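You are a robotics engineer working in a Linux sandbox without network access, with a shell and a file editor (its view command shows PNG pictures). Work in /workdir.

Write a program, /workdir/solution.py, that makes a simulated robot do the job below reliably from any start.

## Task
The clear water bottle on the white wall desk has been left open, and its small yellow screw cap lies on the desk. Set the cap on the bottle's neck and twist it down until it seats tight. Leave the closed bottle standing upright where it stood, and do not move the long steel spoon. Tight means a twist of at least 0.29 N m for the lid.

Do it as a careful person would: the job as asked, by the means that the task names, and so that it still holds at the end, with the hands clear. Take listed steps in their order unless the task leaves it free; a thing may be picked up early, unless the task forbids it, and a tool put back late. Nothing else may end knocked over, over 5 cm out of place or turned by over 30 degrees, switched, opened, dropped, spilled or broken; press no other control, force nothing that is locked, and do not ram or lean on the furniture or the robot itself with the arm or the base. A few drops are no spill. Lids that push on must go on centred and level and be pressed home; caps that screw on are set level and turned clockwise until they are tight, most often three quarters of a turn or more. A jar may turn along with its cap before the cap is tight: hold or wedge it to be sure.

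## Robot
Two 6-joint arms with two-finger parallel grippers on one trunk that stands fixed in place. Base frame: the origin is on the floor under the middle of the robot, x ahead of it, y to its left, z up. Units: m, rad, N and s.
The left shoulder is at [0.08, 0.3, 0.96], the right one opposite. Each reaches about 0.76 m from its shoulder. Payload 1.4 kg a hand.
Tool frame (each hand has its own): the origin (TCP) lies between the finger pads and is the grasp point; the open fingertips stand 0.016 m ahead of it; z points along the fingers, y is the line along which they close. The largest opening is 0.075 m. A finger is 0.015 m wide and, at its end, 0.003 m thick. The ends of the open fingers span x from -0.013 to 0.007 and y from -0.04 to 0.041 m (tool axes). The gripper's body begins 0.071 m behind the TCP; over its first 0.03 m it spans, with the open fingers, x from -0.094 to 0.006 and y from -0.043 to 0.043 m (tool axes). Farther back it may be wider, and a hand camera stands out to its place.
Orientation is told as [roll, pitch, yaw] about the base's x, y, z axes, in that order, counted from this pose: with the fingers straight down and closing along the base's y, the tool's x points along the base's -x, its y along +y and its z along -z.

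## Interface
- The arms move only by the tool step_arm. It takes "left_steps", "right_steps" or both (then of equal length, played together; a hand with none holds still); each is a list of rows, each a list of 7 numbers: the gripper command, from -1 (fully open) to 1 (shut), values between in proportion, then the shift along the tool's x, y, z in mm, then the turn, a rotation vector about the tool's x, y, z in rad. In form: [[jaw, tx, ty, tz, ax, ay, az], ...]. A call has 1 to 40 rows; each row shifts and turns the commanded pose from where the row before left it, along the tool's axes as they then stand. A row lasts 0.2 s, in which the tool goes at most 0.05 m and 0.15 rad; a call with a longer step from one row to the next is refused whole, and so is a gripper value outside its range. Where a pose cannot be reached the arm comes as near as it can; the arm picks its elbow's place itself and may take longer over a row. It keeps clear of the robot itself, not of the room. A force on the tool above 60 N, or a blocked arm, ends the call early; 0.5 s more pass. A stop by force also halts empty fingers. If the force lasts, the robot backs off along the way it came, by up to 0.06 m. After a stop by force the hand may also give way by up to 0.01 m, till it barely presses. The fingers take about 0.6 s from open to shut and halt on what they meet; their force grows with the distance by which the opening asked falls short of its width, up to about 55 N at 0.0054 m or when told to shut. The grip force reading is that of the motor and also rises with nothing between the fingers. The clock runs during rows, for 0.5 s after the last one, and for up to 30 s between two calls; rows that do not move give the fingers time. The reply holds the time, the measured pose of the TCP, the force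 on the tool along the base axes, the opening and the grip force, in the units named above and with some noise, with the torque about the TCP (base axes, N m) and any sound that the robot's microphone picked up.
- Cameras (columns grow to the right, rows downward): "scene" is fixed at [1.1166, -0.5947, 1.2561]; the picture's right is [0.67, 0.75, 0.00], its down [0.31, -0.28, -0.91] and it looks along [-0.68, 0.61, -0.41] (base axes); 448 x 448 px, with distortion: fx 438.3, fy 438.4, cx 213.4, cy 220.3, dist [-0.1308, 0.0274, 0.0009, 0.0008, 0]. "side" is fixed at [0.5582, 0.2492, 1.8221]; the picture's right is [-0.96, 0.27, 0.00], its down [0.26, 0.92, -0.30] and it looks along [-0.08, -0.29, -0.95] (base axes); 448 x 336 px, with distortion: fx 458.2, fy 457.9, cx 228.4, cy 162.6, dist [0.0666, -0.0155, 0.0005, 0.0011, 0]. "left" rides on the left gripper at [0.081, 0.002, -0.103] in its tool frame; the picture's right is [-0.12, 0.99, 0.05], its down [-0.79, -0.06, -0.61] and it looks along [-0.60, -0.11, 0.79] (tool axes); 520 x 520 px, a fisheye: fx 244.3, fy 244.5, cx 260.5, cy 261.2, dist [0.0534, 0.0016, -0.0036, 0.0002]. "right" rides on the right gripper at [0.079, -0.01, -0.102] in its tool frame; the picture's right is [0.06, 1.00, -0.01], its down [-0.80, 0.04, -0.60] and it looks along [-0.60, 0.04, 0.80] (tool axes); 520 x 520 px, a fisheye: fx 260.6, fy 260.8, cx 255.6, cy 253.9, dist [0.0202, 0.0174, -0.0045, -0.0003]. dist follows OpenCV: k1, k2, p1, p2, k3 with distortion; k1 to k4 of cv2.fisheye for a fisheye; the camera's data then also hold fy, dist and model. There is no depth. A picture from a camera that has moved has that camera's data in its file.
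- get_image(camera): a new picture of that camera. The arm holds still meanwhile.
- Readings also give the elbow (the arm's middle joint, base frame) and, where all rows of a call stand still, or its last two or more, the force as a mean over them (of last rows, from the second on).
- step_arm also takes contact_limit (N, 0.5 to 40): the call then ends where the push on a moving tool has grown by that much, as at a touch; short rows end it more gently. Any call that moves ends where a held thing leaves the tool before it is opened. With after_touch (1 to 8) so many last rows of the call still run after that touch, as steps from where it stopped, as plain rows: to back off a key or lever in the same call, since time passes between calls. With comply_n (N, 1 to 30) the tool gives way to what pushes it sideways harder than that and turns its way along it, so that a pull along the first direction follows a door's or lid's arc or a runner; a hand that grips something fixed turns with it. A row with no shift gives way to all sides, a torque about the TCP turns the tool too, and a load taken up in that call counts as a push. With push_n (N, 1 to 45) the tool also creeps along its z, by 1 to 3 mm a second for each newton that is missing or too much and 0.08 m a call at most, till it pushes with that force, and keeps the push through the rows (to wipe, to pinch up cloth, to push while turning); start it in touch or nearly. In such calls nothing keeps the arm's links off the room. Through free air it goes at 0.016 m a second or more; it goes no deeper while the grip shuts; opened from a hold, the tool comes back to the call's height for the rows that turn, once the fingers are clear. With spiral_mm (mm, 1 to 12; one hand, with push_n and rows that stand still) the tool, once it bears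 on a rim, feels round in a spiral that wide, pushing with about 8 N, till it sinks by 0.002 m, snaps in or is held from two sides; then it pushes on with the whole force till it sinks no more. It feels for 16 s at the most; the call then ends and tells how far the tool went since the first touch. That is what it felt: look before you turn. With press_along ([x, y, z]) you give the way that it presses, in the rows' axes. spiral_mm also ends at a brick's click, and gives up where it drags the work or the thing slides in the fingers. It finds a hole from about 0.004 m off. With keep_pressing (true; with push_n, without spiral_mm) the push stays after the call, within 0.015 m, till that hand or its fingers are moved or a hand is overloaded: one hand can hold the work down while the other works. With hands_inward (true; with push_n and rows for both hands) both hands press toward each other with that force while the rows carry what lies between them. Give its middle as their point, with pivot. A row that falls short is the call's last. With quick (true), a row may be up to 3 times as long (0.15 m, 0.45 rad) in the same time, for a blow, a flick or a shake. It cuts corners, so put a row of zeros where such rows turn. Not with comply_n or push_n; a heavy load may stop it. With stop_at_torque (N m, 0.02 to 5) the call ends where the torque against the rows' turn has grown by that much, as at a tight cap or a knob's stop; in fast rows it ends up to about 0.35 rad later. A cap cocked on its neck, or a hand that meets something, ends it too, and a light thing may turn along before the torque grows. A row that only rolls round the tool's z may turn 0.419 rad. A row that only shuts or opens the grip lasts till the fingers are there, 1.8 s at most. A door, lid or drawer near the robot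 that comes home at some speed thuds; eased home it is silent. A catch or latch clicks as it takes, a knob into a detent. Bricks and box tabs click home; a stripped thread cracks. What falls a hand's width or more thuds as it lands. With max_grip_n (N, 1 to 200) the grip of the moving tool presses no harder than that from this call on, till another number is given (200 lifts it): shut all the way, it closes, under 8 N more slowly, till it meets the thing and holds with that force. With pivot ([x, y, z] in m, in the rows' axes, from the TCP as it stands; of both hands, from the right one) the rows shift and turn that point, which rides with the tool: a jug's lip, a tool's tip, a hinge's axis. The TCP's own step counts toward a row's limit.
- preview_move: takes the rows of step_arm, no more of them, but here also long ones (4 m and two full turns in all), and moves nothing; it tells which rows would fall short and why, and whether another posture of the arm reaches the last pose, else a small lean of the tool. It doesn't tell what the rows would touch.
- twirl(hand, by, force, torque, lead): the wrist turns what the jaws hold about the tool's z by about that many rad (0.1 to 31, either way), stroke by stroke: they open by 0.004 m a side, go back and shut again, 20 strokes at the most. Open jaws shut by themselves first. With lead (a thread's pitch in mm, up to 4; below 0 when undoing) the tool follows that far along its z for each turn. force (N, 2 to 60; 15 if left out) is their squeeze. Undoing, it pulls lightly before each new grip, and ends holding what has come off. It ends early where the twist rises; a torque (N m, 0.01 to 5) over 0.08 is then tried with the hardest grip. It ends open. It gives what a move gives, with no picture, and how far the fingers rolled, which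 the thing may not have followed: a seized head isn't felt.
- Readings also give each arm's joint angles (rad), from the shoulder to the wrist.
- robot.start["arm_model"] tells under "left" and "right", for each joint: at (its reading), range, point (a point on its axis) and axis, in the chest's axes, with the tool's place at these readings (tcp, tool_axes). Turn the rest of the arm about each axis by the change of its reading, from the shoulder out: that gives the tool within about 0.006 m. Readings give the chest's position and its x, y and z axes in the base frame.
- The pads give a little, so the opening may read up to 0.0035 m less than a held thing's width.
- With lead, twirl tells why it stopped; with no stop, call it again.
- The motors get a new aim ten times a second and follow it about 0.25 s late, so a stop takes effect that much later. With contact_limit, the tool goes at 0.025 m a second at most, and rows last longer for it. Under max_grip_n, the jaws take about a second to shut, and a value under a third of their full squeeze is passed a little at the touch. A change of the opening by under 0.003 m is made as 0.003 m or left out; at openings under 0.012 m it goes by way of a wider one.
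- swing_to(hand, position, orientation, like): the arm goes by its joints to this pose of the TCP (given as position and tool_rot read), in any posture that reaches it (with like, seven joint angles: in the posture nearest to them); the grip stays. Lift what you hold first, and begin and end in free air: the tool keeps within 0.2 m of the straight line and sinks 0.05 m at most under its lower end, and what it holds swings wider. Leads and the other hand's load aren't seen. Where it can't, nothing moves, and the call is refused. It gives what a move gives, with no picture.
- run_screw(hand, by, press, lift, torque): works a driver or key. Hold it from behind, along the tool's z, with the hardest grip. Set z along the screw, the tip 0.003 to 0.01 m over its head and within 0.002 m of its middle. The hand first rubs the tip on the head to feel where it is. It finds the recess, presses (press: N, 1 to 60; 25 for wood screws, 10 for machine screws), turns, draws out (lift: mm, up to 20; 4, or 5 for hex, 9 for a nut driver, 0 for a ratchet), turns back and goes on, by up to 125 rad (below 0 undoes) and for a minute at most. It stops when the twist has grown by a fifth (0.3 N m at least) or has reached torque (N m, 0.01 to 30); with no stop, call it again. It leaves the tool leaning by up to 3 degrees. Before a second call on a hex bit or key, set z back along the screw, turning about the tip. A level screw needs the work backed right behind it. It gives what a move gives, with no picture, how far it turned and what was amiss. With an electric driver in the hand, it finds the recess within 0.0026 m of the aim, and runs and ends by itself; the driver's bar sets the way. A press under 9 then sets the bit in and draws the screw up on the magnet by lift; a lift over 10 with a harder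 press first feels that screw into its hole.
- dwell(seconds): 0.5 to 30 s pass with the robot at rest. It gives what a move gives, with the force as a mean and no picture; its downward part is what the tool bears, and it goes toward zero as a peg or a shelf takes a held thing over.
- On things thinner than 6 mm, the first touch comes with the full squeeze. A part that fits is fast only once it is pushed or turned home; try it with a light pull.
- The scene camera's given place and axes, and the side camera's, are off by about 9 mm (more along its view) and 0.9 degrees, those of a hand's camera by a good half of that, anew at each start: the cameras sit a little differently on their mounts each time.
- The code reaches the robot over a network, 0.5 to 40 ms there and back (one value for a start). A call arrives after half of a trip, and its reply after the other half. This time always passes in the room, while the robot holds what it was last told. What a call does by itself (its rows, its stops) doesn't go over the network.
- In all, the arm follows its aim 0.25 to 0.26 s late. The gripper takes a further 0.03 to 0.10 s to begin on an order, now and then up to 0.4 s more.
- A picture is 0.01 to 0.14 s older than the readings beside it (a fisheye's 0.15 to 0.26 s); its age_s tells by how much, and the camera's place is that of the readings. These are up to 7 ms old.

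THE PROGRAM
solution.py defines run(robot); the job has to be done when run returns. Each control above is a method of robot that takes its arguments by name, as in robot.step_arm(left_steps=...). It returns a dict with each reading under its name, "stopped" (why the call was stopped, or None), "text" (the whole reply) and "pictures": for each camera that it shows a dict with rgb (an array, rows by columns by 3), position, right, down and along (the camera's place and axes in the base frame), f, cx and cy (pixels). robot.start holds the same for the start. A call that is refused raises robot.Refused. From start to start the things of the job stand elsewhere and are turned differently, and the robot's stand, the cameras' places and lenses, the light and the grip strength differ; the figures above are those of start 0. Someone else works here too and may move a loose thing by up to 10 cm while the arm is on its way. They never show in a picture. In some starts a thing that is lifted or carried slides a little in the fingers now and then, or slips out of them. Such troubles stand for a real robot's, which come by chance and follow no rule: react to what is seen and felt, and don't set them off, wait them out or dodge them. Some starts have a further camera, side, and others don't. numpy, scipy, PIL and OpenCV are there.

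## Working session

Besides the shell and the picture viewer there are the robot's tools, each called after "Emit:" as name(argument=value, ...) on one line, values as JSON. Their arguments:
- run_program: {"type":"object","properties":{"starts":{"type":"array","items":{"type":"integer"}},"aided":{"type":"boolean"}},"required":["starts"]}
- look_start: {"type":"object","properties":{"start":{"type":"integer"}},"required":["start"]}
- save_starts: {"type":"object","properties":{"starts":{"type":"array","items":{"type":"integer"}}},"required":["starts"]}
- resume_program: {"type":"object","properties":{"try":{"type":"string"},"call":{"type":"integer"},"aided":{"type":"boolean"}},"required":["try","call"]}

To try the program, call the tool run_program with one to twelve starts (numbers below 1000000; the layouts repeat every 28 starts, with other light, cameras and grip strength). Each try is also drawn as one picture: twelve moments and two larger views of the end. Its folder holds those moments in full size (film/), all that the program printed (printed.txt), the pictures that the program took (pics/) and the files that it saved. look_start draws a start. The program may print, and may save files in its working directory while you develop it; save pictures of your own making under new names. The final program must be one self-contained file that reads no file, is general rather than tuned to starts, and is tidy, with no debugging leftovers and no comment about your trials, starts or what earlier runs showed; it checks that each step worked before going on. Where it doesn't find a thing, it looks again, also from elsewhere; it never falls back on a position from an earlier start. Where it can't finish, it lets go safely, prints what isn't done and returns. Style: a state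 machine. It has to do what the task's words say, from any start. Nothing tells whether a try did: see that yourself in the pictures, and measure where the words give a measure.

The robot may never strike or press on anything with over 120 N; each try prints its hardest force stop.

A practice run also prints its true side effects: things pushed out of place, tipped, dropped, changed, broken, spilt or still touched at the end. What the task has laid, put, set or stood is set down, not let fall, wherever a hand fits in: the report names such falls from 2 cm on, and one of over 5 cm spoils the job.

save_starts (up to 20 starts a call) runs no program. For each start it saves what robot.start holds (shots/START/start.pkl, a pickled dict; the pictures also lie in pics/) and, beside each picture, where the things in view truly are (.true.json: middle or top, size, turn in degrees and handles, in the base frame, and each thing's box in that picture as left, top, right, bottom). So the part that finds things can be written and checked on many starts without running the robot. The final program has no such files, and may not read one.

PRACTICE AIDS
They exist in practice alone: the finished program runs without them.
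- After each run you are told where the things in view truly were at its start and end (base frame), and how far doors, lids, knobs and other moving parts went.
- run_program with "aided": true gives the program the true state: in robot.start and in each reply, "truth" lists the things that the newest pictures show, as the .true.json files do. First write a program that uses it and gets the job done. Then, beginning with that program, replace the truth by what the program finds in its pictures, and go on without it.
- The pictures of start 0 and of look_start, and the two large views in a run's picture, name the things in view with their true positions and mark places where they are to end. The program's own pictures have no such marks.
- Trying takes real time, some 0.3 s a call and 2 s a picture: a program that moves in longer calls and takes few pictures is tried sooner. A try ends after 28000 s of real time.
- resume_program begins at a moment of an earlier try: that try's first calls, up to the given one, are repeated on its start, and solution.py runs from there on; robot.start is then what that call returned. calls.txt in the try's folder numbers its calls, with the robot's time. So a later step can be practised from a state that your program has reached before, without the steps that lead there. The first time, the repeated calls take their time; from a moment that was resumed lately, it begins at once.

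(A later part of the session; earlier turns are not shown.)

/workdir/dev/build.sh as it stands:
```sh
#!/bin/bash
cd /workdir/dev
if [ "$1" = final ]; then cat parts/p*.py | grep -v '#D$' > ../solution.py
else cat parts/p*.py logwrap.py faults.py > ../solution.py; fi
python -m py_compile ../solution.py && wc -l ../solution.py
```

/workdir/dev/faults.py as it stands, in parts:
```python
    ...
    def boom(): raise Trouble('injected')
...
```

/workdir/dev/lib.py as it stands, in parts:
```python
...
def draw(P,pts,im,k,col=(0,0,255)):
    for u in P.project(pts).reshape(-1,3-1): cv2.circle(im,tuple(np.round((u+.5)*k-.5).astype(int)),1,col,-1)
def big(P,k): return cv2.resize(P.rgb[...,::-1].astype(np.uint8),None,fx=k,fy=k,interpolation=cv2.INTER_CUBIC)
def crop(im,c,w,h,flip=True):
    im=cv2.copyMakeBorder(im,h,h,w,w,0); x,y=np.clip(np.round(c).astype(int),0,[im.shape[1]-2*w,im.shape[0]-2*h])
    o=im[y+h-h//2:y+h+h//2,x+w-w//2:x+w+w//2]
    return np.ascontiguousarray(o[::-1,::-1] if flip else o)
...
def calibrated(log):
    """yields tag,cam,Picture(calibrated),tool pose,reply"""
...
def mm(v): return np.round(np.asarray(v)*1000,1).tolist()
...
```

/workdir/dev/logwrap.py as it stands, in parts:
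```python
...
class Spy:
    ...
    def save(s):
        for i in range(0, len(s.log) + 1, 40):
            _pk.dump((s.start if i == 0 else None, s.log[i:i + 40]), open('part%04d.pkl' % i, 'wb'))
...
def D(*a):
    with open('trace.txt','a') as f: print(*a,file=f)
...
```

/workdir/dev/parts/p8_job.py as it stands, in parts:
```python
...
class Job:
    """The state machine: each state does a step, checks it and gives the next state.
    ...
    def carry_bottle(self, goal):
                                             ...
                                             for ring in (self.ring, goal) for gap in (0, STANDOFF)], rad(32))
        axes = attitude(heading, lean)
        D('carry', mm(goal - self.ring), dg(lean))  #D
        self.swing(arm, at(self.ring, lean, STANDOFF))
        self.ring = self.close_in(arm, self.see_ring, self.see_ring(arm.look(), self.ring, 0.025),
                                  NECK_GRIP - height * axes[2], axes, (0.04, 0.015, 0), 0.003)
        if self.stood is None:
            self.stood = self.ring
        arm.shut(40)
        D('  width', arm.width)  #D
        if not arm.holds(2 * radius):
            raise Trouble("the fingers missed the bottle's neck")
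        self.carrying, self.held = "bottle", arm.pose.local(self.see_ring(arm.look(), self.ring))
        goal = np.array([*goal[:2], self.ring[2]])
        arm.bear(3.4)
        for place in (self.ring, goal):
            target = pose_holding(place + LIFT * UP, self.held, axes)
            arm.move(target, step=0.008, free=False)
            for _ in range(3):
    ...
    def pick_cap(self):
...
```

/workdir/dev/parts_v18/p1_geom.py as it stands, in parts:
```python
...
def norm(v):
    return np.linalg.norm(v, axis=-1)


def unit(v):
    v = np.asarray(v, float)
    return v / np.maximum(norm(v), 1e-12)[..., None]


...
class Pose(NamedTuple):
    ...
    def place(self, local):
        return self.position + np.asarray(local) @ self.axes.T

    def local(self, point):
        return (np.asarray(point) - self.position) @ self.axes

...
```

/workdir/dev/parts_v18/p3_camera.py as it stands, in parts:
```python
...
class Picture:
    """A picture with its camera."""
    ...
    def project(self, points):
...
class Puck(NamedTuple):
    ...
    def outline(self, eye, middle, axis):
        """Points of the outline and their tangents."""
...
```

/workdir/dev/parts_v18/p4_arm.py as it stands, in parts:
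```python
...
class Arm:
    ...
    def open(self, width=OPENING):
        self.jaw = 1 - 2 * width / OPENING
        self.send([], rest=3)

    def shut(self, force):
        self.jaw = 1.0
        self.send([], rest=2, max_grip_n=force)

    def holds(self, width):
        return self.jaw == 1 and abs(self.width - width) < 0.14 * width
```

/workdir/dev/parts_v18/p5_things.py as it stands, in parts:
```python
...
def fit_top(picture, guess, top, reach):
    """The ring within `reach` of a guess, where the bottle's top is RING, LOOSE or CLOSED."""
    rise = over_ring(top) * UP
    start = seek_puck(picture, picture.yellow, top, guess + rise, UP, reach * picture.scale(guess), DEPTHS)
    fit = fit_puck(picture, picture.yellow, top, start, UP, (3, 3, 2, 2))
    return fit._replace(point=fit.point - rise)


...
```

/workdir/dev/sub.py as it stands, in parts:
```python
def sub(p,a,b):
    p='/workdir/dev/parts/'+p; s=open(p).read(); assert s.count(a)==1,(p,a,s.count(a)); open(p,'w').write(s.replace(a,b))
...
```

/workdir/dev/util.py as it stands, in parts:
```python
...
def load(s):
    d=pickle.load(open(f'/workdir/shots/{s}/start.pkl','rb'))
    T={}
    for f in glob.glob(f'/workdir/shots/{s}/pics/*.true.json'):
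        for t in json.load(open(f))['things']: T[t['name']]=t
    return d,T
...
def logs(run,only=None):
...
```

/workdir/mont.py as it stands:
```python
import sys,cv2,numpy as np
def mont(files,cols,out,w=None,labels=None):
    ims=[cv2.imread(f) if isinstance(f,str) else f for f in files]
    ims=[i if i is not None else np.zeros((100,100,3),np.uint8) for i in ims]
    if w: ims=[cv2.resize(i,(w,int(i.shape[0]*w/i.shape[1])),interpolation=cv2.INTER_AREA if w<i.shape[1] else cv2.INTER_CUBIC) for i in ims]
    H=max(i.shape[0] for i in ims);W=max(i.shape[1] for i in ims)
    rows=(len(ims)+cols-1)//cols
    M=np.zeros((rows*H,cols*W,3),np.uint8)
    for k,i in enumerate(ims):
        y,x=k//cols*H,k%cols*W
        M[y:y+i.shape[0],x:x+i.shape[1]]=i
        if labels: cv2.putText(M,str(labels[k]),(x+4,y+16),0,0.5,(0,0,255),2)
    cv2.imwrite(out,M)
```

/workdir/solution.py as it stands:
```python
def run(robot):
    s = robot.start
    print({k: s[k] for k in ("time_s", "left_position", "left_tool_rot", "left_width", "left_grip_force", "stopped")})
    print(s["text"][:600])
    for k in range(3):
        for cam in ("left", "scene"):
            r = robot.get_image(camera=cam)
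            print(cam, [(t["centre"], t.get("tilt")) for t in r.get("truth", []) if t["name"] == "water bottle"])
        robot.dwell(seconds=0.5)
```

```bash
cd /workdir && cp dev/final_v18.py solution.py && cd dev && cat util.py | head -60 && cat faults.py | head -80 && grep -l "left the tool" ../runs/*/printed.txt ../runs/*/trace.txt 2>/dev/null
```

```text
import pickle,json,glob,os,numpy as np,cv2,sys
sys.path.insert(0,'/workdir')
from mont import mont
def load(s):
    d=pickle.load(open(f'/workdir/shots/{s}/start.pkl','rb'))
    T={}
    for f in glob.glob(f'/workdir/shots/{s}/pics/*.true.json'):
        for t in json.load(open(f))['things']: T[t['name']]=t
    return d,T
def project(p,X):
    X=np.asarray(X,float); R=np.array([p['right'],p['down'],p['along']])
    c=(X-np.array(p['position']))@R.T; k=p['dist']
    if p['model']=='fisheye':
        r=np.hypot(c[...,0],c[...,1])+1e-12; t=np.arctan2(r,c[...,2]); t2=t*t
        td=t*(1+t2*(k[0]+t2*(k[1]+t2*(k[2]+t2*k[3]))))
        x,y=c[...,0]*td/r,c[...,1]*td/r
    else:
        z=np.maximum(c[...,2],1e-3); a,b=c[...,0]/z,c[...,1]/z; r2=a*a+b*b
        g=1+r2*(k[0]+r2*(k[1]+r2*k[4]))
        x=a*g+2*k[2]*a*b+k[3]*(r2+2*a*a); y=b*g+k[2]*(r2+2*b*b)+2*k[3]*a*b
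        x=np.where(r2>2,1e3,x)
    return np.stack([p['f']*x+p['cx'],p['fy']*y+p['cy']],-1)
def logs(run,only=None):
    out={}
    for d in glob.glob(f'/workdir/runs/{run:03d}_start*'):
        s=int(d.split('_start')[1].split('_')[0])
        if only is not None and s not in np.atleast_1d(only): continue
        if os.path.exists(d+'/log.pkl'): out[s]=pickle.load(open(d+'/log.pkl','rb'))
        elif os.path.exists(d+'/part0000.pkl'):
            parts=[pickle.load(open(f,'rb')) for f in sorted(glob.glob(d+'/part*.pkl'))]
            out[s]=(parts[0][0],[x for p in parts for x in p[1]])
    return dict(sorted(out.items()))
def pics(log):
    start,L=log; last=start
    for tag,name,kw,rep in L:
        if name=='get_image': yield tag,kw['camera'],rep['pictures'][kw['camera']],last,rep
        elif 'left_position' in rep: last=rep

FAULTS = {}
def inject(job, robot):
    T = robot.truth()
    faults = FAULTS.get(round(T['water bottle']['yaw']), '') if 'water bottle' in T else ''
    print('faults:', faults) if faults else None
    def once(name, before=None, after=None, nth=1):
        f = getattr(Job, name); n = [0]
        def g(self):
            n[0] += 1
            if before and n[0] == nth: before()
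            r = f(self)
            if after and n[0] == nth: after()
            return r
        g.__name__ = name; setattr(Job, name, g)
    def boom(): raise Trouble('injected')
    if 'A' in faults:
        def fa(): job.cap = job.cap + np.array([-0.05, -0.05, 0])
        once('pick_cap', fa)
    if 'B' in faults:
        bo = Arm.back_off; n = [0]
        def fb(self, *a, **k):
            if job.carrying == 'cap' and n[0] < 2:
                n[0] += 1; self.move(self.pose.shifted(0.016 * n[0] * UP)); self.open(0.04); self.shut(40)
            return bo(self, *a, **k)
        Arm.back_off = fb
    if 'C' in faults:
        def fc(): job.ring = job.ring + np.array([-0.04, -0.06, 0])
        once('bring_cap', fc)
    if 'D' in faults:
        w = workable; n2 = [0]
        def fd(*a):
            if job.carrying and not n2[0]:
                n2[0] = 1; return False
            return w(*a)
        globals()['workable'] = fd
    if 'F' in faults:
        def ff(): job.carrying, job.capped = 'cap', False; boom()
        once('seat_cap', after=ff)
    if 'G' in faults:
        def fg(): globals()['find_bottle'] = lambda p: None; job.troubles = 6; boom()
        once('bring_cap', fg)
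    if 'H' in faults: once('hold_bottle', after=boom)
    if 'I' in faults:
        def fi(): job.ring = job.ring + np.array([0.0, 0.07, 0])
        once('shift_bottle', fi)
    if 'J' in faults: once('let_go', boom)
    if 'K' in faults:
        def fk():
            arm = job.near; p = arm.pose.place(job.held); a = rad(3 + 5 * faults.count('K'))
            arm.move(arm.pose.turned(-a * level(heading_of(arm.pose) + np.pi / 2), p))
        once('seat_cap', fk)
    if 'R' in faults:
        lo = Job.look_out
        def fr(self, *a):
            lo(self, *a)
            if self.near.name == 'left': self.near, self.far = self.far, self.near
        Job.look_out = fr
    if 'M' in faults: once('regrip', after=boom, nth=3)
../runs/014_start23/printed.txt
../runs/015_start57/printed.txt
../runs/015_start68/printed.txt
../runs/017_start71/printed.txt
../runs/017_start82/printed.txt
../runs/020_start161/printed.txt
../runs/022_start169/printed.txt
../runs/023_start194354/printed.txt
../runs/023_start236196/printed.txt
../runs/025_start154706/printed.txt
../runs/025_start189932/printed.txt
../runs/025_start29834/printed.txt
../runs/026_start189932/printed.txt
../runs/014_start23/trace.txt
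../runs/015_start57/trace.txt
../runs/015_start68/trace.txt
../runs/017_start71/trace.txt
../runs/017_start82/trace.txt
../runs/020_start161/trace.txt
../runs/022_start169/trace.txt
```

```bash
cd /workdir/dev && grep -n '#D$' parts/*.py | cut -c1-260
```

```text
parts/p4_arm.py:183:        D('      nudge', _, mm(goal - self.pose.place(local)))  #D
parts/p8_job.py:76:            D(' sight', arm.name, number, mm(sighting.bottle.ring), round(sighting.bottle.match, 2), sighting.bottle.capped, None if sighting.aside is None else mm(sighting.aside))  #D
parts/p8_job.py:90:            D('  miss', mm(miss @ axes))  #D
parts/p8_job.py:101:        D('  cap', mm(cap.point - guess), round(cap.share, 2), dg(cap.axis[:2]))  #D
parts/p8_job.py:110:        D('    in hand', mm(self.near.pose.local(cap.point) - cap_grip(self.lean)), round(cap.share, 2), dg(cap.axis[:2]), self.near.width)  #D
parts/p8_job.py:119:        D('  ring', mm(ring.point - guess), round(ring.share, 2))  #D
parts/p8_job.py:127:        D('  bottle', mm(bottle.ring - self.ring), round(bottle.match, 2), dg(bottle.axis[:2]), bottle.capped, self.tr())  #D
parts/p8_job.py:140:        D('carry', mm(goal - self.ring), dg(lean))  #D
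parts/p8_job.py:147:        D('  width', arm.width)  #D
parts/p8_job.py:158:                D('  short', mm(short), round(arm.load, 1), mm(arm.pose.place(self.held) - place), dg(turn_of(arm.pose.axes @ axes.T)), self.tr())  #D
parts/p8_job.py:163:            D('  lifted', self.tr())  #D
parts/p8_job.py:171:        D('  down', mm(self.ring - goal), arm.force, self.tr())  #D
parts/p8_job.py:188:        D('    shares', *np.round([cap.share, ring.share, far_cap.share, far_ring.share], 2), dg(cap.axis[:2]), dg(far_cap.axis[:2]), mm(offset))  #D
parts/p8_job.py:198:        D('  gauge', mm(offset), self.tr())  #D
parts/p8_job.py:282:        D(' plan', mm(self.ring), mm(self.cap), dg(self.heading - self.near.link.bearing(self.cap)), mm(self.place - self.ring), dg(self.lean))  #D
parts/p8_job.py:296:        D('  width', arm.width)  #D
parts/p8_job.py:302:        D('  held', mm(self.held - grip), self.tr())  #D
parts/p8_job.py:327:        D('  ring', mm(ring.point - self.ring), round(ring.share, 2))  #D
parts/p8_job.py:336:            D('  level', dg(tilt), dg(lean - self.lean))  #D
parts/p8_job.py:375:            D('  body', mm(change @ axes), round(bottle.match, 2), dg(bottle.axis[:2]))  #D
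parts/p8_job.py:385:        D('  width', arm.width, self.tr())  #D
parts/p8_job.py:404:        out = []  #D
parts/p8_job.py:413:            out.append('%d' % round(100 * self.twists[-1]))  #D
parts/p8_job.py:417:        D('  twist', *out, '|', dg(self.turned), mm(arm.pose.place(self.held) - middle), arm.width, self.tr())  #D
parts/p8_job.py:450:        self.near.look(), self.far.look()  #D
parts/p8_job.py:479:        D('TROUBLE', trouble, self.tr())  #D
parts/p8_job.py:498:    robot = Spy(robot)  #D
parts/p8_job.py:500:    Job.tr = lambda self: truth_line(robot)  #D
parts/p8_job.py:501:    inject(job, robot)  #D
parts/p8_job.py:504:        robot.tag = state.__name__; D(state.__name__)  #D
parts/p8_job.py:509:        except Exception:  #D
parts/p8_job.py:510:            robot.save(); raise  #D
parts/p8_job.py:512:    robot.save()  #D
```

```bash
cd /workdir/dev && cat > t52.py <<'E'
from lib import *
def tb(rep):
    for t in rep.get('truth',[]):
        if t['name']=='water bottle': return t
for run,s in ((14,23),(15,57),(15,68),(22,169),(17,82),(17,71),(20,161)):
    d=logs(run,s)
    if s not in d: print(run,s,'no log'); continue
    st,L=d[s]
    for i,(tag,name,kw,rep) in enumerate(L):
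        if rep.get('stopped') and 'left the tool' in rep['stopped']:
            b=[tb(x[3]) for x in L[:i] if x[1]=='get_image' and tb(x[3])][-1]
            a=[tb(x[3]) for x in L[i:] if x[1]=='get_image' and tb(x[3])][0]
            p0=[x[3] for x in L[:i] if 'left_position' in x[3]][-1]
            print(run,s,rep['stopped'][:18],len(kw['left_steps']),'hand',mm(np.array(rep['left_position'])-p0['left_position']),'bottle',mm(np.array(a['centre'])-b['centre']),'tilt',b.get('tilt'),'yaw',b['yaw'],a['yaw'],'dt',round(rep['time_s']-L[i-1][3].get('time_s',p0['time_s']),1), tb(rep) and (tb(rep)['centre'],tb(rep).get('tilt')))
E
python t52.py
```

```text
14 23 no log
15 57 no log
15 68 no log
22 169 stopped in row 10  24 hand [-46.0, 29.1, 49.5] bottle [-41.0, 22.0, -9.0] tilt 0 yaw 70.0 68.0 dt 3.2 ([0.671, 0.13, 0.839], 0)
22 169 stopped in row 4 ( 18 hand [-6.6, 7.1, 43.8] bottle [7.0, -4.0, -12.0] tilt 1 yaw 68.0 69.0 dt 2.2 ([0.675, 0.126, 0.839], 0)
17 82 stopped in row 5 ( 6 hand [8.6, -1.9, 34.0] bottle [-6.0, 1.0, -1.0] tilt 0 yaw -24.0 -24.0 dt 2.4 ([0.605, 0.217, 0.85], 0)
17 82 stopped in row 5 ( 6 hand [2.9, 0.0, 36.6] bottle [-11.0, 2.0, -1.0] tilt 0 yaw -23.0 -24.0 dt 1.9 ([0.594, 0.219, 0.85], 0)
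17 71 stopped in row 6 ( 6 hand [7.0, -2.1, 31.7] bottle [-7.0, 7.0, 0.0] tilt 0 yaw -147.0 -149.0 dt 2.6 ([0.484, 0.124, 0.84], 0)
20 161 stopped in row 6 ( 6 hand [8.4, -2.5, 35.1] bottle [-2.0, 14.0, 0.0] tilt 0 yaw -27.0 -27.0 dt 2.6 ([0.399, 0.05, 0.847], 0)
```

```bash
cd /workdir/dev && cat sub.py && python - <<'E'
from sub import *
sub('faults.py',"    def boom():","    if SHORT:\n        def pick_cap(self): return None\n        Job.pick_cap = pick_cap\n    def boom():")
sub('faults.py',"FAULTS = {}","FAULTS = {}\nSHORT = True")
sub('parts/p8_job.py',"        arm.shut(40)\n        D('  width', arm.width)  #D\n        if not arm.holds(2 * radius)","        arm.shut(14)\n        D('  width', arm.width)  #D\n        if not arm.holds(2 * radius)")
E
./build.sh; sed -n 130,178p parts/p8_job.py
```

```text
def sub(p,a,b):
    p='/workdir/dev/parts/'+p; s=open(p).read(); assert s.count(a)==1,(p,a,s.count(a)); open(p,'w').write(s.replace(a,b))
def between(p,a,b):
    s=open('/workdir/dev/parts/'+p).read(); i=s.index(a); return s[i:s.index(b,i)]
1549 ../solution.py
        return bottle

    def carry_bottle(self, goal):
        """Takes the bottle by its top, carries it low over the desk without turning it and stands it down."""
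        arm, heading = self.near, self.near.link.bearing((self.ring + goal) / 2)
        height, radius = (SCREWED_ON, CAP.radius) if self.capped else (NECK_HEIGHT, NECK_RADIUS)
        at = lambda ring, lean, gap: pose_holding(ring + height * UP, NECK_GRIP + gap * Z, attitude(heading, lean))
        lean = least_lean(arm, lambda lean: [at(ring + [0.008, 0, 2 * LIFT], lean, gap)
                                             for ring in (self.ring, goal) for gap in (0, STANDOFF)], rad(32))
        axes = attitude(heading, lean)
        D('carry', mm(goal - self.ring), dg(lean))  #D
        self.swing(arm, at(self.ring, lean, STANDOFF))
        self.ring = self.close_in(arm, self.see_ring, self.see_ring(arm.look(), self.ring, 0.025),
                                  NECK_GRIP - height * axes[2], axes, (0.04, 0.015, 0), 0.003)
        if self.stood is None:
            self.stood = self.ring
        arm.shut(40)
        D('  width', arm.width)  #D
        if not arm.holds(2 * radius):
            raise Trouble("the fingers missed the bottle's neck")
        self.carrying, self.held = "bottle", arm.pose.local(self.see_ring(arm.look(), self.ring))
        goal = np.array([*goal[:2], self.ring[2]])
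        arm.bear(3.4)
        for place in (self.ring, goal):
            target = pose_holding(place + LIFT * UP, self.held, axes)
            arm.move(target, step=0.008, free=False)
            for _ in range(3):
                short = target.position[2] - arm.pose.position[2]
                D('  short', mm(short), round(arm.load, 1), mm(arm.pose.place(self.held) - place), dg(turn_of(arm.pose.axes @ axes.T)), self.tr())  #D
                if abs(short) < 0.005:
                    break
                arm.bear(arm.load + 0.7 * short / (arm.sag(arm.posture) ** 2 @ STIFFNESS))
            self.held = arm.pose.local(self.see_ring(arm.look(), arm.pose.place(self.held)))
            D('  lifted', self.tr())  #D
        self.stand_bottle(goal)

    def stand_bottle(self, goal):
        arm = self.near
        arm.move(arm.pose.shifted(goal - arm.pose.place(self.held)), step=0.004, free=False)
        arm.bear(-1.0)
        self.ring = arm.pose.place(self.held)
        D('  down', mm(self.ring - goal), arm.force, self.tr())  #D
        arm.relax()
        arm.open()
        self.carrying = None
        arm.back_off(STANDOFF)

    def gauge(self):
        """Where the held cap is from the ring, and its axis. The far hand's view tells the depth of the near one's."""Traceback (most recent call last):
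  File "<stdin>", line 2, in <module>
  File "/workdir/dev/sub.py", line 2, in sub
    p='/workdir/dev/parts/'+p; s=open(p).read(); assert s.count(a)==1,(p,a,s.count(a)); open(p,'w').write(s.replace(a,b))
                                 ~~~~^^^
FileNotFoundError: [Errno 2] No such file or directory: '/workdir/dev/parts/faults.py'
```

```bash
cd /workdir/dev && python - <<'E'
from sub import *
sub('../faults.py',"    def boom():","    if SHORT:\n        def pick_cap(self): return None\n        Job.pick_cap = pick_cap\n        Job.report = lambda self: None\n    def boom():")
sub('../faults.py',"FAULTS = {}","FAULTS = {}\nSHORT = True")
sub('p8_job.py',"        arm.shut(40)\n        D('  width', arm.width)  #D\n        if not arm.holds(2 * radius)","        arm.shut(14)\n        D('  width', arm.width)  #D\n        if not arm.holds(2 * radius)")
E
./build.sh
```

```text
1554 ../solution.py
```

Emit:
run_program(starts=[23,57,68,71,82,169,194354,236196,154706,189932,29834], aided=true)

```text
start 23: the program ran to its end; ended at 129 s after 50 calls; force stops 0; side effects: desk water was pushed out of place; picture: runs/027_start23/film.png
truly, at the start (base frame, m): water bottle middle [0.733, 0.126, 0.847], turned 29.0 degrees; long spoon middle [0.796, -0.081, 0.743], turned 33.0 degrees; lid middle [0.662, 0.067, 0.747], turned -47.0 degrees
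truly, at the end (base frame, m): water bottle middle [0.575, 0.207, 0.847], turned 29.0 degrees; long spoon middle [0.796, -0.081, 0.743], turned 33.0 degrees; lid middle [0.662, 0.067, 0.747], turned -47.0 degrees
Trouble: the bottle is not where it was

start 57: the program ran to its end; ended at 195 s after 93 calls; force stops 0; side effects: none; picture: runs/027_start57/film.png
truly, at the start (base frame, m): water bottle middle [0.715, 0.107, 0.839], turned 70.0 degrees; long spoon middle [0.762, -0.136, 0.734], turned 28.0 degrees; lid middle [0.64, 0.021, 0.739], turned -52.0 degrees
truly, at the end (base frame, m): water bottle middle [0.58, 0.173, 0.839], turned 70.0 degrees; long spoon middle [0.762, -0.136, 0.734], turned 28.0 degrees; lid middle [0.64, 0.021, 0.739], turned -52.0 degrees
Trouble: the left hand does not get to its grip

start 68: the program ran to its end; ended at 78 s after 36 calls; force stops 0; side effects: none; picture: runs/027_start68/film.png
truly, at the start (base frame, m): water bottle middle [0.49, 0.156, 0.839], turned 65.0 degrees; long spoon middle [0.783, -0.051, 0.735], turned 35.0 degrees; lid middle [0.643, 0.091, 0.739], turned -45.0 degrees
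truly, at the end (base frame, m): water bottle middle [0.49, 0.209, 0.839], turned 64.0 degrees; long spoon middle [0.783, -0.051, 0.735], turned 35.0 degrees; lid middle [0.643, 0.091, 0.739], turned -45.0 degrees

start 71: the program ran to its end; ended at 77 s after 36 calls; force stops 0; side effects: none; picture: runs/027_start71/film.png
truly, at the start (base frame, m): water bottle middle [0.492, 0.118, 0.84], turned -147.0 degrees; long spoon middle [0.683, -0.155, 0.735], turned 29.0 degrees; lid middle [0.558, 0.001, 0.74], turned -51.0 degrees
truly, at the end (base frame, m): water bottle middle [0.478, 0.144, 0.84], turned -147.0 degrees; long spoon middle [0.683, -0.155, 0.735], turned 29.0 degrees; lid middle [0.558, 0.001, 0.74], turned -51.0 degrees

start 82: the program ran to its end; ended at 85 s after 37 calls; force stops 0; side effects: none; picture: runs/027_start82/film.png
truly, at the start (base frame, m): water bottle middle [0.611, 0.216, 0.85], turned -24.0 degrees; long spoon middle [0.719, 0.011, 0.746], turned 42.0 degrees; lid middle [0.563, 0.136, 0.75], turned -38.0 degrees
truly, at the end (base frame, m): water bottle middle [0.51, 0.265, 0.85], turned -24.0 degrees; long spoon middle [0.719, 0.011, 0.746], turned 42.0 degrees; lid middle [0.563, 0.136, 0.75], turned -38.0 degrees

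start 169: the program ran to its end; ended at 93 s after 38 calls; force stops 0; side effects: none; picture: runs/027_start169/film.png
truly, at the start (base frame, m): water bottle middle [0.715, 0.107, 0.839], turned 70.0 degrees; long spoon middle [0.762, -0.136, 0.734], turned 28.0 degrees; lid middle [0.64, 0.021, 0.739], turned -52.0 degrees
truly, at the end (base frame, m): water bottle middle [0.58, 0.171, 0.839], turned 70.0 degrees; long spoon middle [0.762, -0.136, 0.734], turned 28.0 degrees; lid middle [0.64, 0.021, 0.739], turned -52.0 degrees

start 194354: the program ran to its end; ended at 80 s after 35 calls; force stops 0; side effects: none; picture: runs/027_start194354/film.png
truly, at the start (base frame, m): water bottle middle [0.519, 0.048, 0.842], turned -4.0 degrees; long spoon middle [0.747, -0.066, 0.738], turned 34.0 degrees; lid middle [0.609, 0.079, 0.742], turned -46.0 degrees
truly, at the end (base frame, m): water bottle middle [0.463, 0.184, 0.842], turned -6.0 degrees; long spoon middle [0.747, -0.066, 0.738], turned 34.0 degrees; lid middle [0.609, 0.079, 0.742], turned -46.0 degrees

start 236196: the program ran to its end; ended at 76 s after 36 calls; force stops 0; side effects: none; picture: runs/027_start236196/film.png
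truly, at the start (base frame, m): water bottle middle [0.546, 0.188, 0.855], turned 7.0 degrees; long spoon middle [0.74, -0.06, 0.751], turned 34.0 degrees; lid middle [0.601, 0.084, 0.755], turned -46.0 degrees
truly, at the end (base frame, m): water bottle middle [0.531, 0.213, 0.855], turned 5.0 degrees; long spoon middle [0.74, -0.06, 0.751], turned 34.0 degrees; lid middle [0.601, 0.084, 0.755], turned -46.0 degrees

start 154706: the program ran to its end; ended at 80 s after 35 calls; force stops 0; side effects: none; picture: runs/027_start154706/film.png
truly, at the start (base frame, m): water bottle middle [0.519, 0.048, 0.842], turned -4.0 degrees; long spoon middle [0.747, -0.066, 0.738], turned 34.0 degrees; lid middle [0.609, 0.079, 0.742], turned -46.0 degrees
truly, at the end (base frame, m): water bottle middle [0.465, 0.182, 0.842], turned -7.0 degrees; long spoon middle [0.747, -0.066, 0.738], turned 34.0 degrees; lid middle [0.609, 0.079, 0.742], turned -46.0 degrees

start 189932: the program ran to its end; ended at 76 s after 35 calls; force stops 0; side effects: none; picture: runs/027_start189932/film.png
truly, at the start (base frame, m): water bottle middle [0.584, 0.259, 0.846], turned -156.0 degrees; long spoon middle [0.769, 0.021, 0.742], turned 40.0 degrees; lid middle [0.616, 0.149, 0.746], turned -40.0 degrees
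truly, at the end (base frame, m): water bottle middle [0.487, 0.268, 0.846], turned -155.0 degrees; long spoon middle [0.769, 0.021, 0.742], turned 40.0 degrees; lid middle [0.616, 0.149, 0.746], turned -40.0 degrees

start 29834: the program ran to its end; ended at 82 s after 37 calls; force stops 0; side effects: none; picture: runs/027_start29834/film.png
truly, at the start (base frame, m): water bottle middle [0.612, 0.228, 0.855], turned 11.0 degrees; long spoon middle [0.758, -0.08, 0.75], turned 33.0 degrees; lid middle [0.623, 0.067, 0.755], turned -47.0 degrees
truly, at the end (base frame, m): water bottle middle [0.568, 0.217, 0.855], turned 11.0 degrees; long spoon middle [0.758, -0.08, 0.75], turned 33.0 degrees; lid middle [0.623, 0.067, 0.755], turned -47.0 degrees
```

```bash
cd /workdir && for s in 23 57 68 71 82 169 194354 236196 154706 189932 29834; do echo == $s; grep -E '^carry|width|short|lifted|down|TROUBLE' runs/027_start$s/trace.txt | sed 's/| lid.*//' | cut -c1-150; done
```

```text
== 23
carry [-170.0, 80.0, 0.0] 64.0
  width 0.0259
  short 4.3 3.4 [-1.8, 0.6, 11.7] [0.4, 0.7, 0.2] T: b[729.0, 127.0, 854.0] t1 y28.0 
  lifted T: b[729.0, 127.0, 854.0] t1 y28.0 
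  short 9.2 3.4 [-1.7, 0.2, 6.6] [0.3, 1.8, 0.2] T: b[567.0, 209.0, 853.0] t1 y28.0 
  short 3.9 4.1 [-0.4, -0.5, 12.1] [0.1, 0.4, -0.1] T: b[571.0, 208.0, 859.0] t2 y28.0 
TROUBLE the bottle is not where it was T: b[571.0, 208.0, 859.0] t2 y28.0 
  down [0.2, 0.6, -2.4] [-1.  -0.7  2.2] T: b[572.0, 208.0, 848.0] t2 y28.0 
== 57
carry [-130.0, 70.0, 0.0] 60.0
TROUBLE the left hand does not get to its grip T: b[715.0, 107.0, 839.0] t0 y70.0 
carry [-130.0, 70.0, 0.0] 58.0
  width 0.0265
  short 8.3 3.4 [-3.1, 1.9, 7.5] [0.4, 1.1, 0.0] T: b[711.0, 110.0, 843.0] t1 y70.0 
  short 1.1 3.9 [-1.2, 2.2, 14.8] [0.2, 0.4, 0.2] T: b[714.0, 110.0, 851.0] t0 y70.0 
  lifted T: b[714.0, 110.0, 851.0] t0 y70.0 
  short 4.4 3.9 [-2.9, -0.3, 11.4] [0.4, 1.1, -0.0] T: b[582.0, 173.0, 848.0] t1 y70.0 
  lifted T: b[582.0, 173.0, 848.0] t1 y70.0 
  down [-1.9, -0.3, -1.7] [-3.   0.7  1.6] T: b[581.0, 173.0, 839.0] t0 y70.0 
== 68
carry [0.0, 60.0, 0.0] 32.0
  width 0.0262
  short 5.3 3.4 [-1.9, 0.3, 10.6] [0.2, 0.7, 0.0] T: b[486.0, 157.0, 848.0] t1 y64.0 
  short 2.2 4.2 [-1.1, -0.8, 13.8] [-0.1, 0.5, -0.2] T: b[487.0, 155.0, 851.0] t1 y64.0 
  lifted T: b[487.0, 155.0, 851.0] t1 y64.0 
  short 0.7 4.2 [3.1, -1.3, 15.3] [-0.3, -0.0, -0.2] T: b[493.0, 211.0, 852.0] t1 y64.0 
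  lifted T: b[493.0, 211.0, 852.0] t1 y64.0 
  down [0.2, -0.8, 0.5] [1.9 0.1 2.9] T: b[491.0, 211.0, 839.0] t1 y64.0 
== 71
carry [-10.0, 30.0, 0.0] 32.0
  width 0.0264
  short 3.2 3.4 [-2.2, 0.8, 12.7] [0.2, 0.8, 0.2] T: b[488.0, 119.0, 851.0] t1 y-147.0 
  lifted T: b[488.0, 119.0, 851.0] t1 y-147.0 
  short 6.0 3.4 [-1.8, -0.5, 9.9] [0.3, 1.0, -0.1] T: b[475.0, 146.0, 849.0] t1 y-147.0 
  short 3.8 4.3 [-0.2, -1.0, 12.2] [0.1, 0.3, -0.2] T: b[477.0, 145.0, 851.0] t0 y-147.0 
  lifted T: b[477.0, 145.0, 851.0] t0 y-147.0 
  down [-0.3, -1.8, -0.9] [-1.8  0.4  2. ] T: b[478.0, 145.0, 840.0] t0 y-147.0 
== 82
carry [-100.0, 50.0, 0.0] 34.0
  width 0.0263
  short 5.8 3.4 [-1.9, 0.2, 10.1] [0.2, 0.9, -0.2] T: b[608.0, 217.0, 860.0] t1 y-24.0 
  short 5.9 4.1 [0.7, -0.2, 10.0] [0.2, 0.6, -0.2] T: b[611.0, 216.0, 860.0] t1 y-24.0 
  short 1.3 4.8 [2.7, -0.8, 14.7] [0.1, -0.0, -0.1] T: b[613.0, 216.0, 864.0] t0 y-24.0 
  lifted T: b[613.0, 216.0, 864.0] t0 y-24.0 
  short 0.8 4.8 [0.3, -0.3, 15.2] [-0.1, -0.1, 0.0] T: b[509.0, 264.0, 865.0] t1 y-24.0 
  lifted T: b[509.0, 264.0, 865.0] t1 y-24.0 
  down [2.1, 0.7, -1.7] [-0.2 -0.2  3.8] T: b[511.0, 265.0, 851.0] t0 y-24.0 
== 169
carry [-140.0, 70.0, 0.0] 60.0
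  width 0.0264
  short 3.5 3.4 [-2.8, 1.3, 12.3] [0.4, 1.0, -0.0] T: b[712.0, 109.0, 848.0] t0 y70.0 
  lifted T: b[712.0, 109.0, 848.0] t0 y70.0 
  short 8.6 3.4 [-2.6, -1.3, 7.1] [0.2, 2.0, 0.0] T: b[572.0, 171.0, 844.0] t1 y70.0 
  short 6.5 4.1 [-2.1, -0.7, 9.4] [0.1, 1.1, -0.0] T: b[574.0, 171.0, 846.0] t2 y70.0 
  short 2.6 4.6 [0.5, -0.2, 13.4] [0.0, 0.0, -0.3] T: b[577.0, 171.0, 850.0] t2 y70.0 
  lifted T: b[577.0, 171.0, 850.0] t2 y70.0 
  down [0.9, 0.1, -0.7] [-1.8  0.1  1.9] T: b[578.0, 172.0, 839.0] t1 y70.0 
== 194354
carry [-50.0, 140.0, 0.0] 32.0
  width 0.0264
  short 1.3 3.4 [-1.1, 0.7, 14.7] [0.4, 0.2, -0.0] T: b[518.0, 49.0, 855.0] t0 y-5.0 
  lifted T: b[518.0, 49.0, 855.0] t0 y-5.0 
  short 4.6 3.4 [-0.4, 1.0, 11.3] [0.4, 0.7, 0.3] T: b[466.0, 185.0, 854.0] t0 y-6.0 
  lifted T: b[466.0, 185.0, 854.0] t0 y-6.0 
  down [0.9, -0.4, -2.2] [-0.1 -0.2  2.8] T: b[466.0, 184.0, 843.0] t1 y-6.0 
== 236196
carry [-20.0, 30.0, 0.0] 32.0
  width 0.0258
  short 2.6 3.4 [-2.3, 0.5, 13.4] [0.2, 0.6, -0.1] T: b[542.0, 189.0, 867.0] t0 y6.0 
  lifted T: b[542.0, 189.0, 867.0] t0 y6.0 
  short 5.8 3.4 [-0.8, 0.4, 10.1] [0.5, 0.9, -0.1] T: b[525.0, 215.0, 864.0] t0 y6.0 
  short 2.7 4.2 [0.9, -0.1, 13.3] [-0.1, 0.1, -0.2] T: b[528.0, 214.0, 867.0] t1 y6.0 
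  lifted T: b[528.0, 214.0, 867.0] t1 y6.0 
  down [1.7, 0.1, -0.1] [ 1.7 -0.1  0.4] T: b[530.0, 214.0, 856.0] t1 y5.0 
== 154706
carry [-50.0, 140.0, 0.0] 32.0
  width 0.0263
  short 3.7 3.4 [-1.6, 0.2, 12.2] [0.5, 0.6, 0.0] T: b[517.0, 50.0, 852.0] t1 y-7.0 
  lifted T: b[517.0, 50.0, 852.0] t1 y-7.0 
  short 3.5 3.4 [-0.3, 0.7, 12.5] [0.5, 0.6, 0.2] T: b[466.0, 184.0, 855.0] t1 y-7.0 
  lifted T: b[466.0, 184.0, 855.0] t1 y-7.0 
  down [-0.9, 0.7, -1.8] [-1.1  0.   1.4] T: b[465.0, 185.0, 843.0] t1 y-7.0 
== 189932
carry [-90.0, 10.0, 0.0] 32.0
  width 0.0266
  short 2.3 3.4 [-2.8, -0.9, 13.5] [0.1, 0.7, -0.0] T: b[581.0, 258.0, 859.0] t0 y-156.0 
  lifted T: b[581.0, 258.0, 859.0] t0 y-156.0 
  short 3.9 3.4 [-2.4, 0.8, 11.9] [0.2, 1.2, 0.1] T: b[489.0, 267.0, 859.0] t0 y-155.0 
  lifted T: b[489.0, 267.0, 859.0] t0 y-155.0 
  down [-2.1, -0.5, -1.7] [-4.9  1.7  0.6] T: b[488.0, 267.0, 847.0] t1 y-155.0 
== 29834
carry [-50.0, -10.0, 0.0] 38.0
  width 0.0268
  short 3.8 3.4 [-3.8, 0.9, 12.0] [0.1, 1.4, 0.0] T: b[606.0, 229.0, 866.0] t0 y11.0 
  lifted T: b[606.0, 229.0, 866.0] t0 y11.0 
  short 10.5 3.4 [-4.0, 1.2, 5.2] [0.5, 2.0, -0.0] T: b[556.0, 220.0, 860.0] t1 y11.0 
  short 6.2 4.8 [-2.3, 0.4, 9.7] [0.2, 0.7, 0.0] T: b[559.0, 219.0, 865.0] t1 y11.0 
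  short 2.9 5.6 [0.7, 0.0, 13.2] [-0.0, -0.1, 0.1] T: b[564.0, 218.0, 868.0] t1 y11.0 
  lifted T: b[564.0, 218.0, 868.0] t1 y11.0 
  down [1.3, 0.3, -1.7] [-1.2  0.8  1.4] T: b[566.0, 218.0, 856.0] t2 y11.0 
```

```bash
cd /workdir && sed -n '/^carry/,/TROUBLE/p' runs/027_start23/trace.txt | sed 's/| lid.*//' | head -40; echo; sed -n '/^carry/,/TROUBLE/p' runs/027_start57/trace.txt | sed 's/| lid.*//' | head -75; cat dev/v4.py; for s in 23 57 68 71 82 169 194354 236196 154706 189932 29834; do sed -n '/  width/,/down/p' runs/027_start$s/trace.txt | grep ring | tr '\n' ' '; echo; done
```

```text
carry [-170.0, 80.0, 0.0] 64.0
  ring [1.7, -9.3, -1.4] 0.9
  ring [-10.0, 2.5, 0.7] 0.98
  ring [7.2, 0.6, 1.8] 0.77
  ring [-6.0, 3.3, 0.6] 0.77
  miss [0.4, 1.5, -2.8]
  width 0.0259
  ring [1.5, -2.4, 1.5] 0.64
  short 4.3 3.4 [-1.8, 0.6, 11.7] [0.4, 0.7, 0.2] T: b[729.0, 127.0, 854.0] t1 y28.0 
  ring [2.1, -0.4, 0.4] 0.63
  lifted T: b[729.0, 127.0, 854.0] t1 y28.0 
  short 9.2 3.4 [-1.7, 0.2, 6.6] [0.3, 1.8, 0.2] T: b[567.0, 209.0, 853.0] t1 y28.0 
  short 3.9 4.1 [-0.4, -0.5, 12.1] [0.1, 0.4, -0.1] T: b[571.0, 208.0, 859.0] t2 y28.0 
  ring [36.9, -5.7, 7.5] 0.66
TROUBLE the bottle is not where it was T: b[571.0, 208.0, 859.0] t2 y28.0 

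carry [-130.0, 70.0, 0.0] 60.0
  ring [4.9, 1.8, 1.4] 0.96
  ring [-0.6, 1.1, -0.6] 0.96
  ring [3.0, 0.4, 0.1] 0.9
  ring [16.3, -3.1, 3.0] 0.75
  miss [-5.7, 1.9, 5.7]
      nudge 5 [-0.5, -0.6, 0.9]
  ring [-12.0, 1.8, -0.2] 0.7
  miss [1.8, -2.2, -6.5]
      nudge 2 [0.1, -0.5, -0.4]
  ring [14.8, -4.2, 1.0] 0.78
  miss [-4.0, -0.1, 7.0]
      nudge 5 [-0.3, -0.4, 0.5]
  ring [8.4, -1.7, 1.3] 0.67
  miss [-3.1, 0.5, 2.6]
      nudge 5 [0.3, 0.3, 3.0]
  ring [-19.5, 3.1, -2.7] 0.68
  miss [3.4, -2.1, -9.2]
      nudge 5 [0.3, -0.2, -0.1]
  ring [10.3, -2.7, -0.1] 0.71
TROUBLE the left hand does not get to its grip T: b[715.0, 107.0, 839.0] t0 y70.0 
carry [-130.0, 70.0, 0.0] 58.0
  ring [4.9, 2.9, 0.5] 0.93
  ring [-0.8, 0.8, -0.5] 0.82
  ring [-1.9, 0.9, 0.3] 0.85
  ring [-1.7, 0.5, 0.3] 0.68
  miss [1.1, 0.7, -0.5]
  width 0.0265
  ring [10.9, -4.4, 1.4] 0.9
  short 8.3 3.4 [-3.1, 1.9, 7.5] [0.4, 1.1, 0.0] T: b[711.0, 110.0, 843.0] t1 y70.0 
  short 1.1 3.9 [-1.2, 2.2, 14.8] [0.2, 0.4, 0.2] T: b[714.0, 110.0, 851.0] t0 y70.0 
  ring [9.8, -2.7, 0.6] 0.89
  lifted T: b[714.0, 110.0, 851.0] t0 y70.0 
  short 4.4 3.9 [-2.9, -0.3, 11.4] [0.4, 1.1, -0.0] T: b[582.0, 173.0, 848.0] t1 y70.0 
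  ring [9.6, -2.4, 0.1] 0.82
  lifted T: b[582.0, 173.0, 848.0] t1 y70.0 
  down [-1.9, -0.3, -1.7] [-3.   0.7  1.6] T: b[581.0, 173.0, 839.0] t0 y70.0 
study
  bottle [-2.3, -2.8, -3.6] 0.68 [0.3, 0.2] False T: b[580.0, 173.0, 839.0] t0 y70.0 
plan
 plan [583.2, 170.2, 935.7] [641.4, 20.2, 743.4] 24.0 [0.0, 0.0, 0.0] 42.0
pick_cap
from lib import *
import sys
# v4.py run start tag cam idxlist zoom
run=int(sys.argv[1]); ims=[];lab=[]
k=float(sys.argv[2])
for spec in sys.argv[3:]:
    s,tagw,cam,idx=spec.split(':'); L=[x for x in calibrated(logs(run,int(s))[int(s)]) if x[0]==tagw and x[1]==cam]
    for i in (range(len(L)) if idx=='all' else map(int,idx.split(','))):
        tag,c,P,T,rep=L[i]
        if T is None or k==1: im=big(P,1); im=im if T is None else np.ascontiguousarray(im[::-1,::-1])
        else:
            far=tagw=='seat_cap' and abs(T.axes[2,2])<0.5
            im=crop(big(P,k*(1.5 if far else 1)),P.project(T.place([0.0,0,0.125 if far else 0.016]))*k*(1.5 if far else 1),380,380)
        ims.append(im); lab.append(f'{s} {tag} {c[0]}{i}')
mont(ims,min(4,len(ims)),'/workdir/m1.png',labels=lab)
  ring [1.5, -2.4, 1.5] 0.64   ring [2.1, -0.4, 0.4] 0.63   ring [36.9, -5.7, 7.5] 0.66 
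  ring [10.9, -4.4, 1.4] 0.9   ring [9.8, -2.7, 0.6] 0.89   ring [9.6, -2.4, 0.1] 0.82 
  ring [1.9, -1.2, -0.8] 0.73   ring [1.7, -0.7, -0.4] 0.71   ring [2.0, -0.8, -1.0] 0.74 
  ring [2.7, -2.7, -1.4] 0.77   ring [2.0, -0.6, -1.1] 0.77   ring [2.3, -0.5, -1.0] 0.79 
  ring [6.7, -0.7, -2.4] 0.74   ring [5.0, -1.3, -1.4] 0.7   ring [5.5, -1.5, -2.0] 0.77 
  ring [9.0, -4.4, 2.8] 0.71   ring [12.2, -4.0, 1.9] 0.64   ring [7.9, -2.7, 0.9] 0.7 
  ring [4.1, -2.7, -2.1] 0.67   ring [4.1, -2.3, -2.2] 0.73   ring [3.2, -1.7, -1.6] 0.79 
  ring [2.1, 0.3, -0.7] 0.73   ring [1.4, -0.1, -0.9] 0.7   ring [2.0, -0.4, -1.4] 0.7 
  ring [2.5, -3.3, -1.2] 0.74   ring [2.3, -0.7, -2.8] 0.77   ring [2.3, -0.9, -1.0] 0.75 
  ring [8.9, -4.1, -4.2] 0.74   ring [8.6, -0.7, -3.3] 0.68   ring [8.4, -0.7, -3.6] 0.78 
  ring [15.7, -3.2, -4.3] 0.75   ring [14.8, -3.3, -4.1] 0.81   ring [16.2, -3.6, -4.2] 0.77 
```

```bash
cd /workdir/dev && cat > t53.py <<'E'
from lib import *
import sys
run=27; ims=[];lab=[]
for s,idx in ((57,[2,3,4,5,7,12]),(23,[3,6])):
    log=logs(run,s)[s]
    L=[x for x in calibrated(log) if x[0]=='shift_bottle']
    for i in idx:
        tag,c,P,T,rep=L[i]
        g=T.place(NECK_GRIP+(0.015*Z if i==2 else 0))-0.004*UP
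        f=fit_top(P,g,RING,0.012)
        k=5; im=big(P,k); draw(P,RING.outline(P.position,f.point,UP)[0],im,k)
        ims.append(crop(im,P.project(f.point)*k,400,300)); lab.append(f'{s} {i} {f.share:.2f} {1000*(norm(f.point-P.position)-norm(g-P.position)):.0f}')
mont(ims,4,'/workdir/m1.png',labels=lab)
E
python t53.py
```

```text
(no output)
```

View /workdir/m1.png

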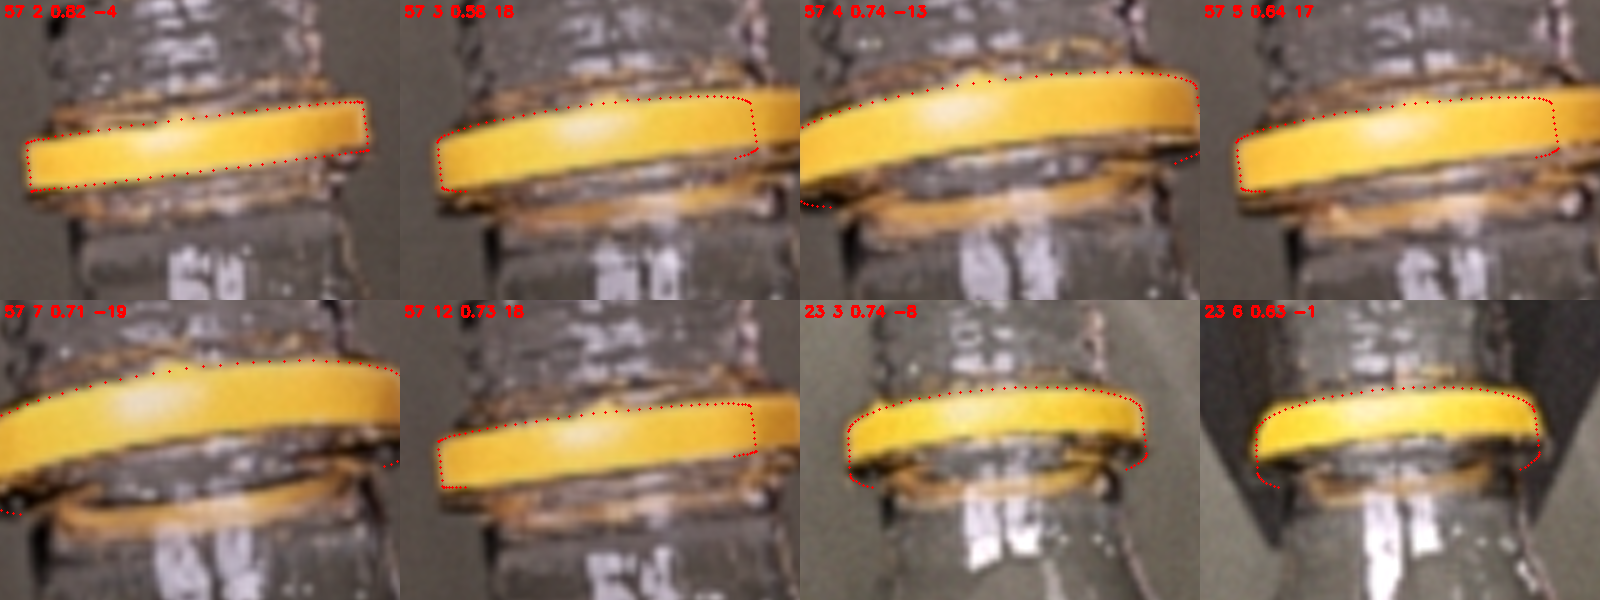

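```bash
cd /workdir/dev && cat > t54.py <<'E'
from lib import *
import pickle,os
if not os.path.exists('necks.pkl'):
    S=[]
    for run in (16,17,20,21,22,27):
        for s,log in logs(run).items():
            jaws=[];jaw=-1
            for tag,name,kw,rep in log[1]:
                if name=='step_arm' and 'left_steps' in kw: jaw=kw['left_steps'][-1][0]
                if name=='get_image': jaws.append(jaw)
            k=0;last=None
            for (tag,c,P,T,rep),jaw in zip(calibrated(log),jaws):
                k=k+1 if tag==last else 0; last=tag
                if tag in('shift_bottle','put_back') and c=='left' and k>=1:
                    S.append((run,s,tag,k,jaw,dict(rgb=P.rgb.astype(np.uint8),position=P.position,right=P.axes[:,0],down=P.axes[:,1],along=P.axes[:,2],f=P.focal[0],fy=P.focal[1],cx=P.middle[0],cy=P.middle[1],model='fisheye',dist=P.dist),tuple(T)))
    pickle.dump(S,open('necks.pkl','wb'))
S=pickle.load(open('necks.pkl','rb')); print(len(S))
rng=np.random.default_rng(0)
V={'old':(0.85,0.92,1.0,1.08,1.16),'9':np.geomspace(0.86,1.16,9),'13':np.geomspace(0.86,1.16,13)}
R=[]
for run,s,tag,k,jaw,d,T in S:
    P=Picture(d);T=Pose(*T); top=RING if tag=='shift_bottle' else CLOSED; h=NECK_HEIGHT if top==RING else SCREWED_ON
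    if k==1:
        DEPTHS=V['13']; ref=fit_top(P,T.place(NECK_GRIP+0.04*Z)-h*UP,top,0.012).point; continue
    if jaw==1 and pj==1: ref=T.place(loc)
    pj=jaw; loc=T.local(ref)
    g=ref+rng.normal(size=3)*0.003; row=[]
    for n,DEPTHS in V.items():
        f=fit_top(P,g,top,0.012); ray=unit(ref-P.position); e=f.point-ref
        row+=[1000*e@ray,1000*norm(np.cross(e,ray)),f.share]
    R.append((top==RING,jaw==1,np.degrees(np.arccos(-T.axes[2,2])),run,s,k,*row))
R=np.array(R); np.save('t54.npy',R)
for ring in (1,0):
  for j in (0,1):
    for lo,hi in ((0,50),(50,90)):
        m=(R[:,0]==ring)&(R[:,1]==j)&(R[:,2]>=lo)&(R[:,2]<hi)
        if m.sum(): print('ring' if ring else 'closed','shut' if j else 'open',lo,m.sum(),*[f'| {n}: {R[m,6+3*i].mean():.1f}+-{R[m,6+3*i].std():.1f} max {np.abs(R[m,6+3*i]).max():.0f} lat {R[m,7+3*i].max():.1f} sh {R[m,8+3*i].min():.2f}' for i,n in enumerate(V)])
E
time python t54.py
```

```text
341
ring open 0 70 | old: 0.3+-1.4 max 7 lat 4.9 sh 0.56 | 9: 0.3+-1.4 max 7 lat 4.9 sh 0.56 | 13: 0.3+-1.4 max 7 lat 4.9 sh 0.56
ring open 50 17 | old: 3.3+-8.1 max 21 lat 4.0 sh 0.62 | 9: 3.3+-8.1 max 21 lat 4.0 sh 0.62 | 13: 3.3+-8.1 max 21 lat 4.0 sh 0.62
ring shut 0 84 | old: 5.3+-4.4 max 17 lat 7.9 sh 0.36 | 9: 5.3+-4.4 max 17 lat 7.9 sh 0.36 | 13: 5.3+-4.4 max 17 lat 7.9 sh 0.36
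ring shut 50 14 | old: 4.6+-4.9 max 10 lat 2.0 sh 0.60 | 9: 4.6+-4.9 max 10 lat 2.0 sh 0.60 | 13: 4.6+-4.9 max 10 lat 2.0 sh 0.60
closed open 0 38 | old: -0.3+-1.1 max 3 lat 4.5 sh 0.38 | 9: -0.3+-1.1 max 3 lat 4.5 sh 0.38 | 13: -0.3+-1.1 max 3 lat 4.5 sh 0.38
closed open 50 2 | old: 9.1+-1.8 max 11 lat 0.9 sh 0.59 | 9: 9.1+-1.8 max 11 lat 0.9 sh 0.59 | 13: 9.1+-1.8 max 11 lat 0.9 sh 0.59
closed shut 0 54 | old: 0.7+-3.0 max 11 lat 4.0 sh 0.38 | 9: 0.7+-3.0 max 11 lat 4.0 sh 0.38 | 13: 0.7+-3.0 max 11 lat 4.0 sh 0.38
closed shut 50 3 | old: 12.9+-1.1 max 14 lat 1.4 sh 0.59 | 9: 12.9+-1.1 max 14 lat 1.4 sh 0.59 | 13: 12.9+-1.1 max 14 lat 1.4 sh 0.59
real	1m7.309s
user	1m19.462s
sys	0m2.848s
```

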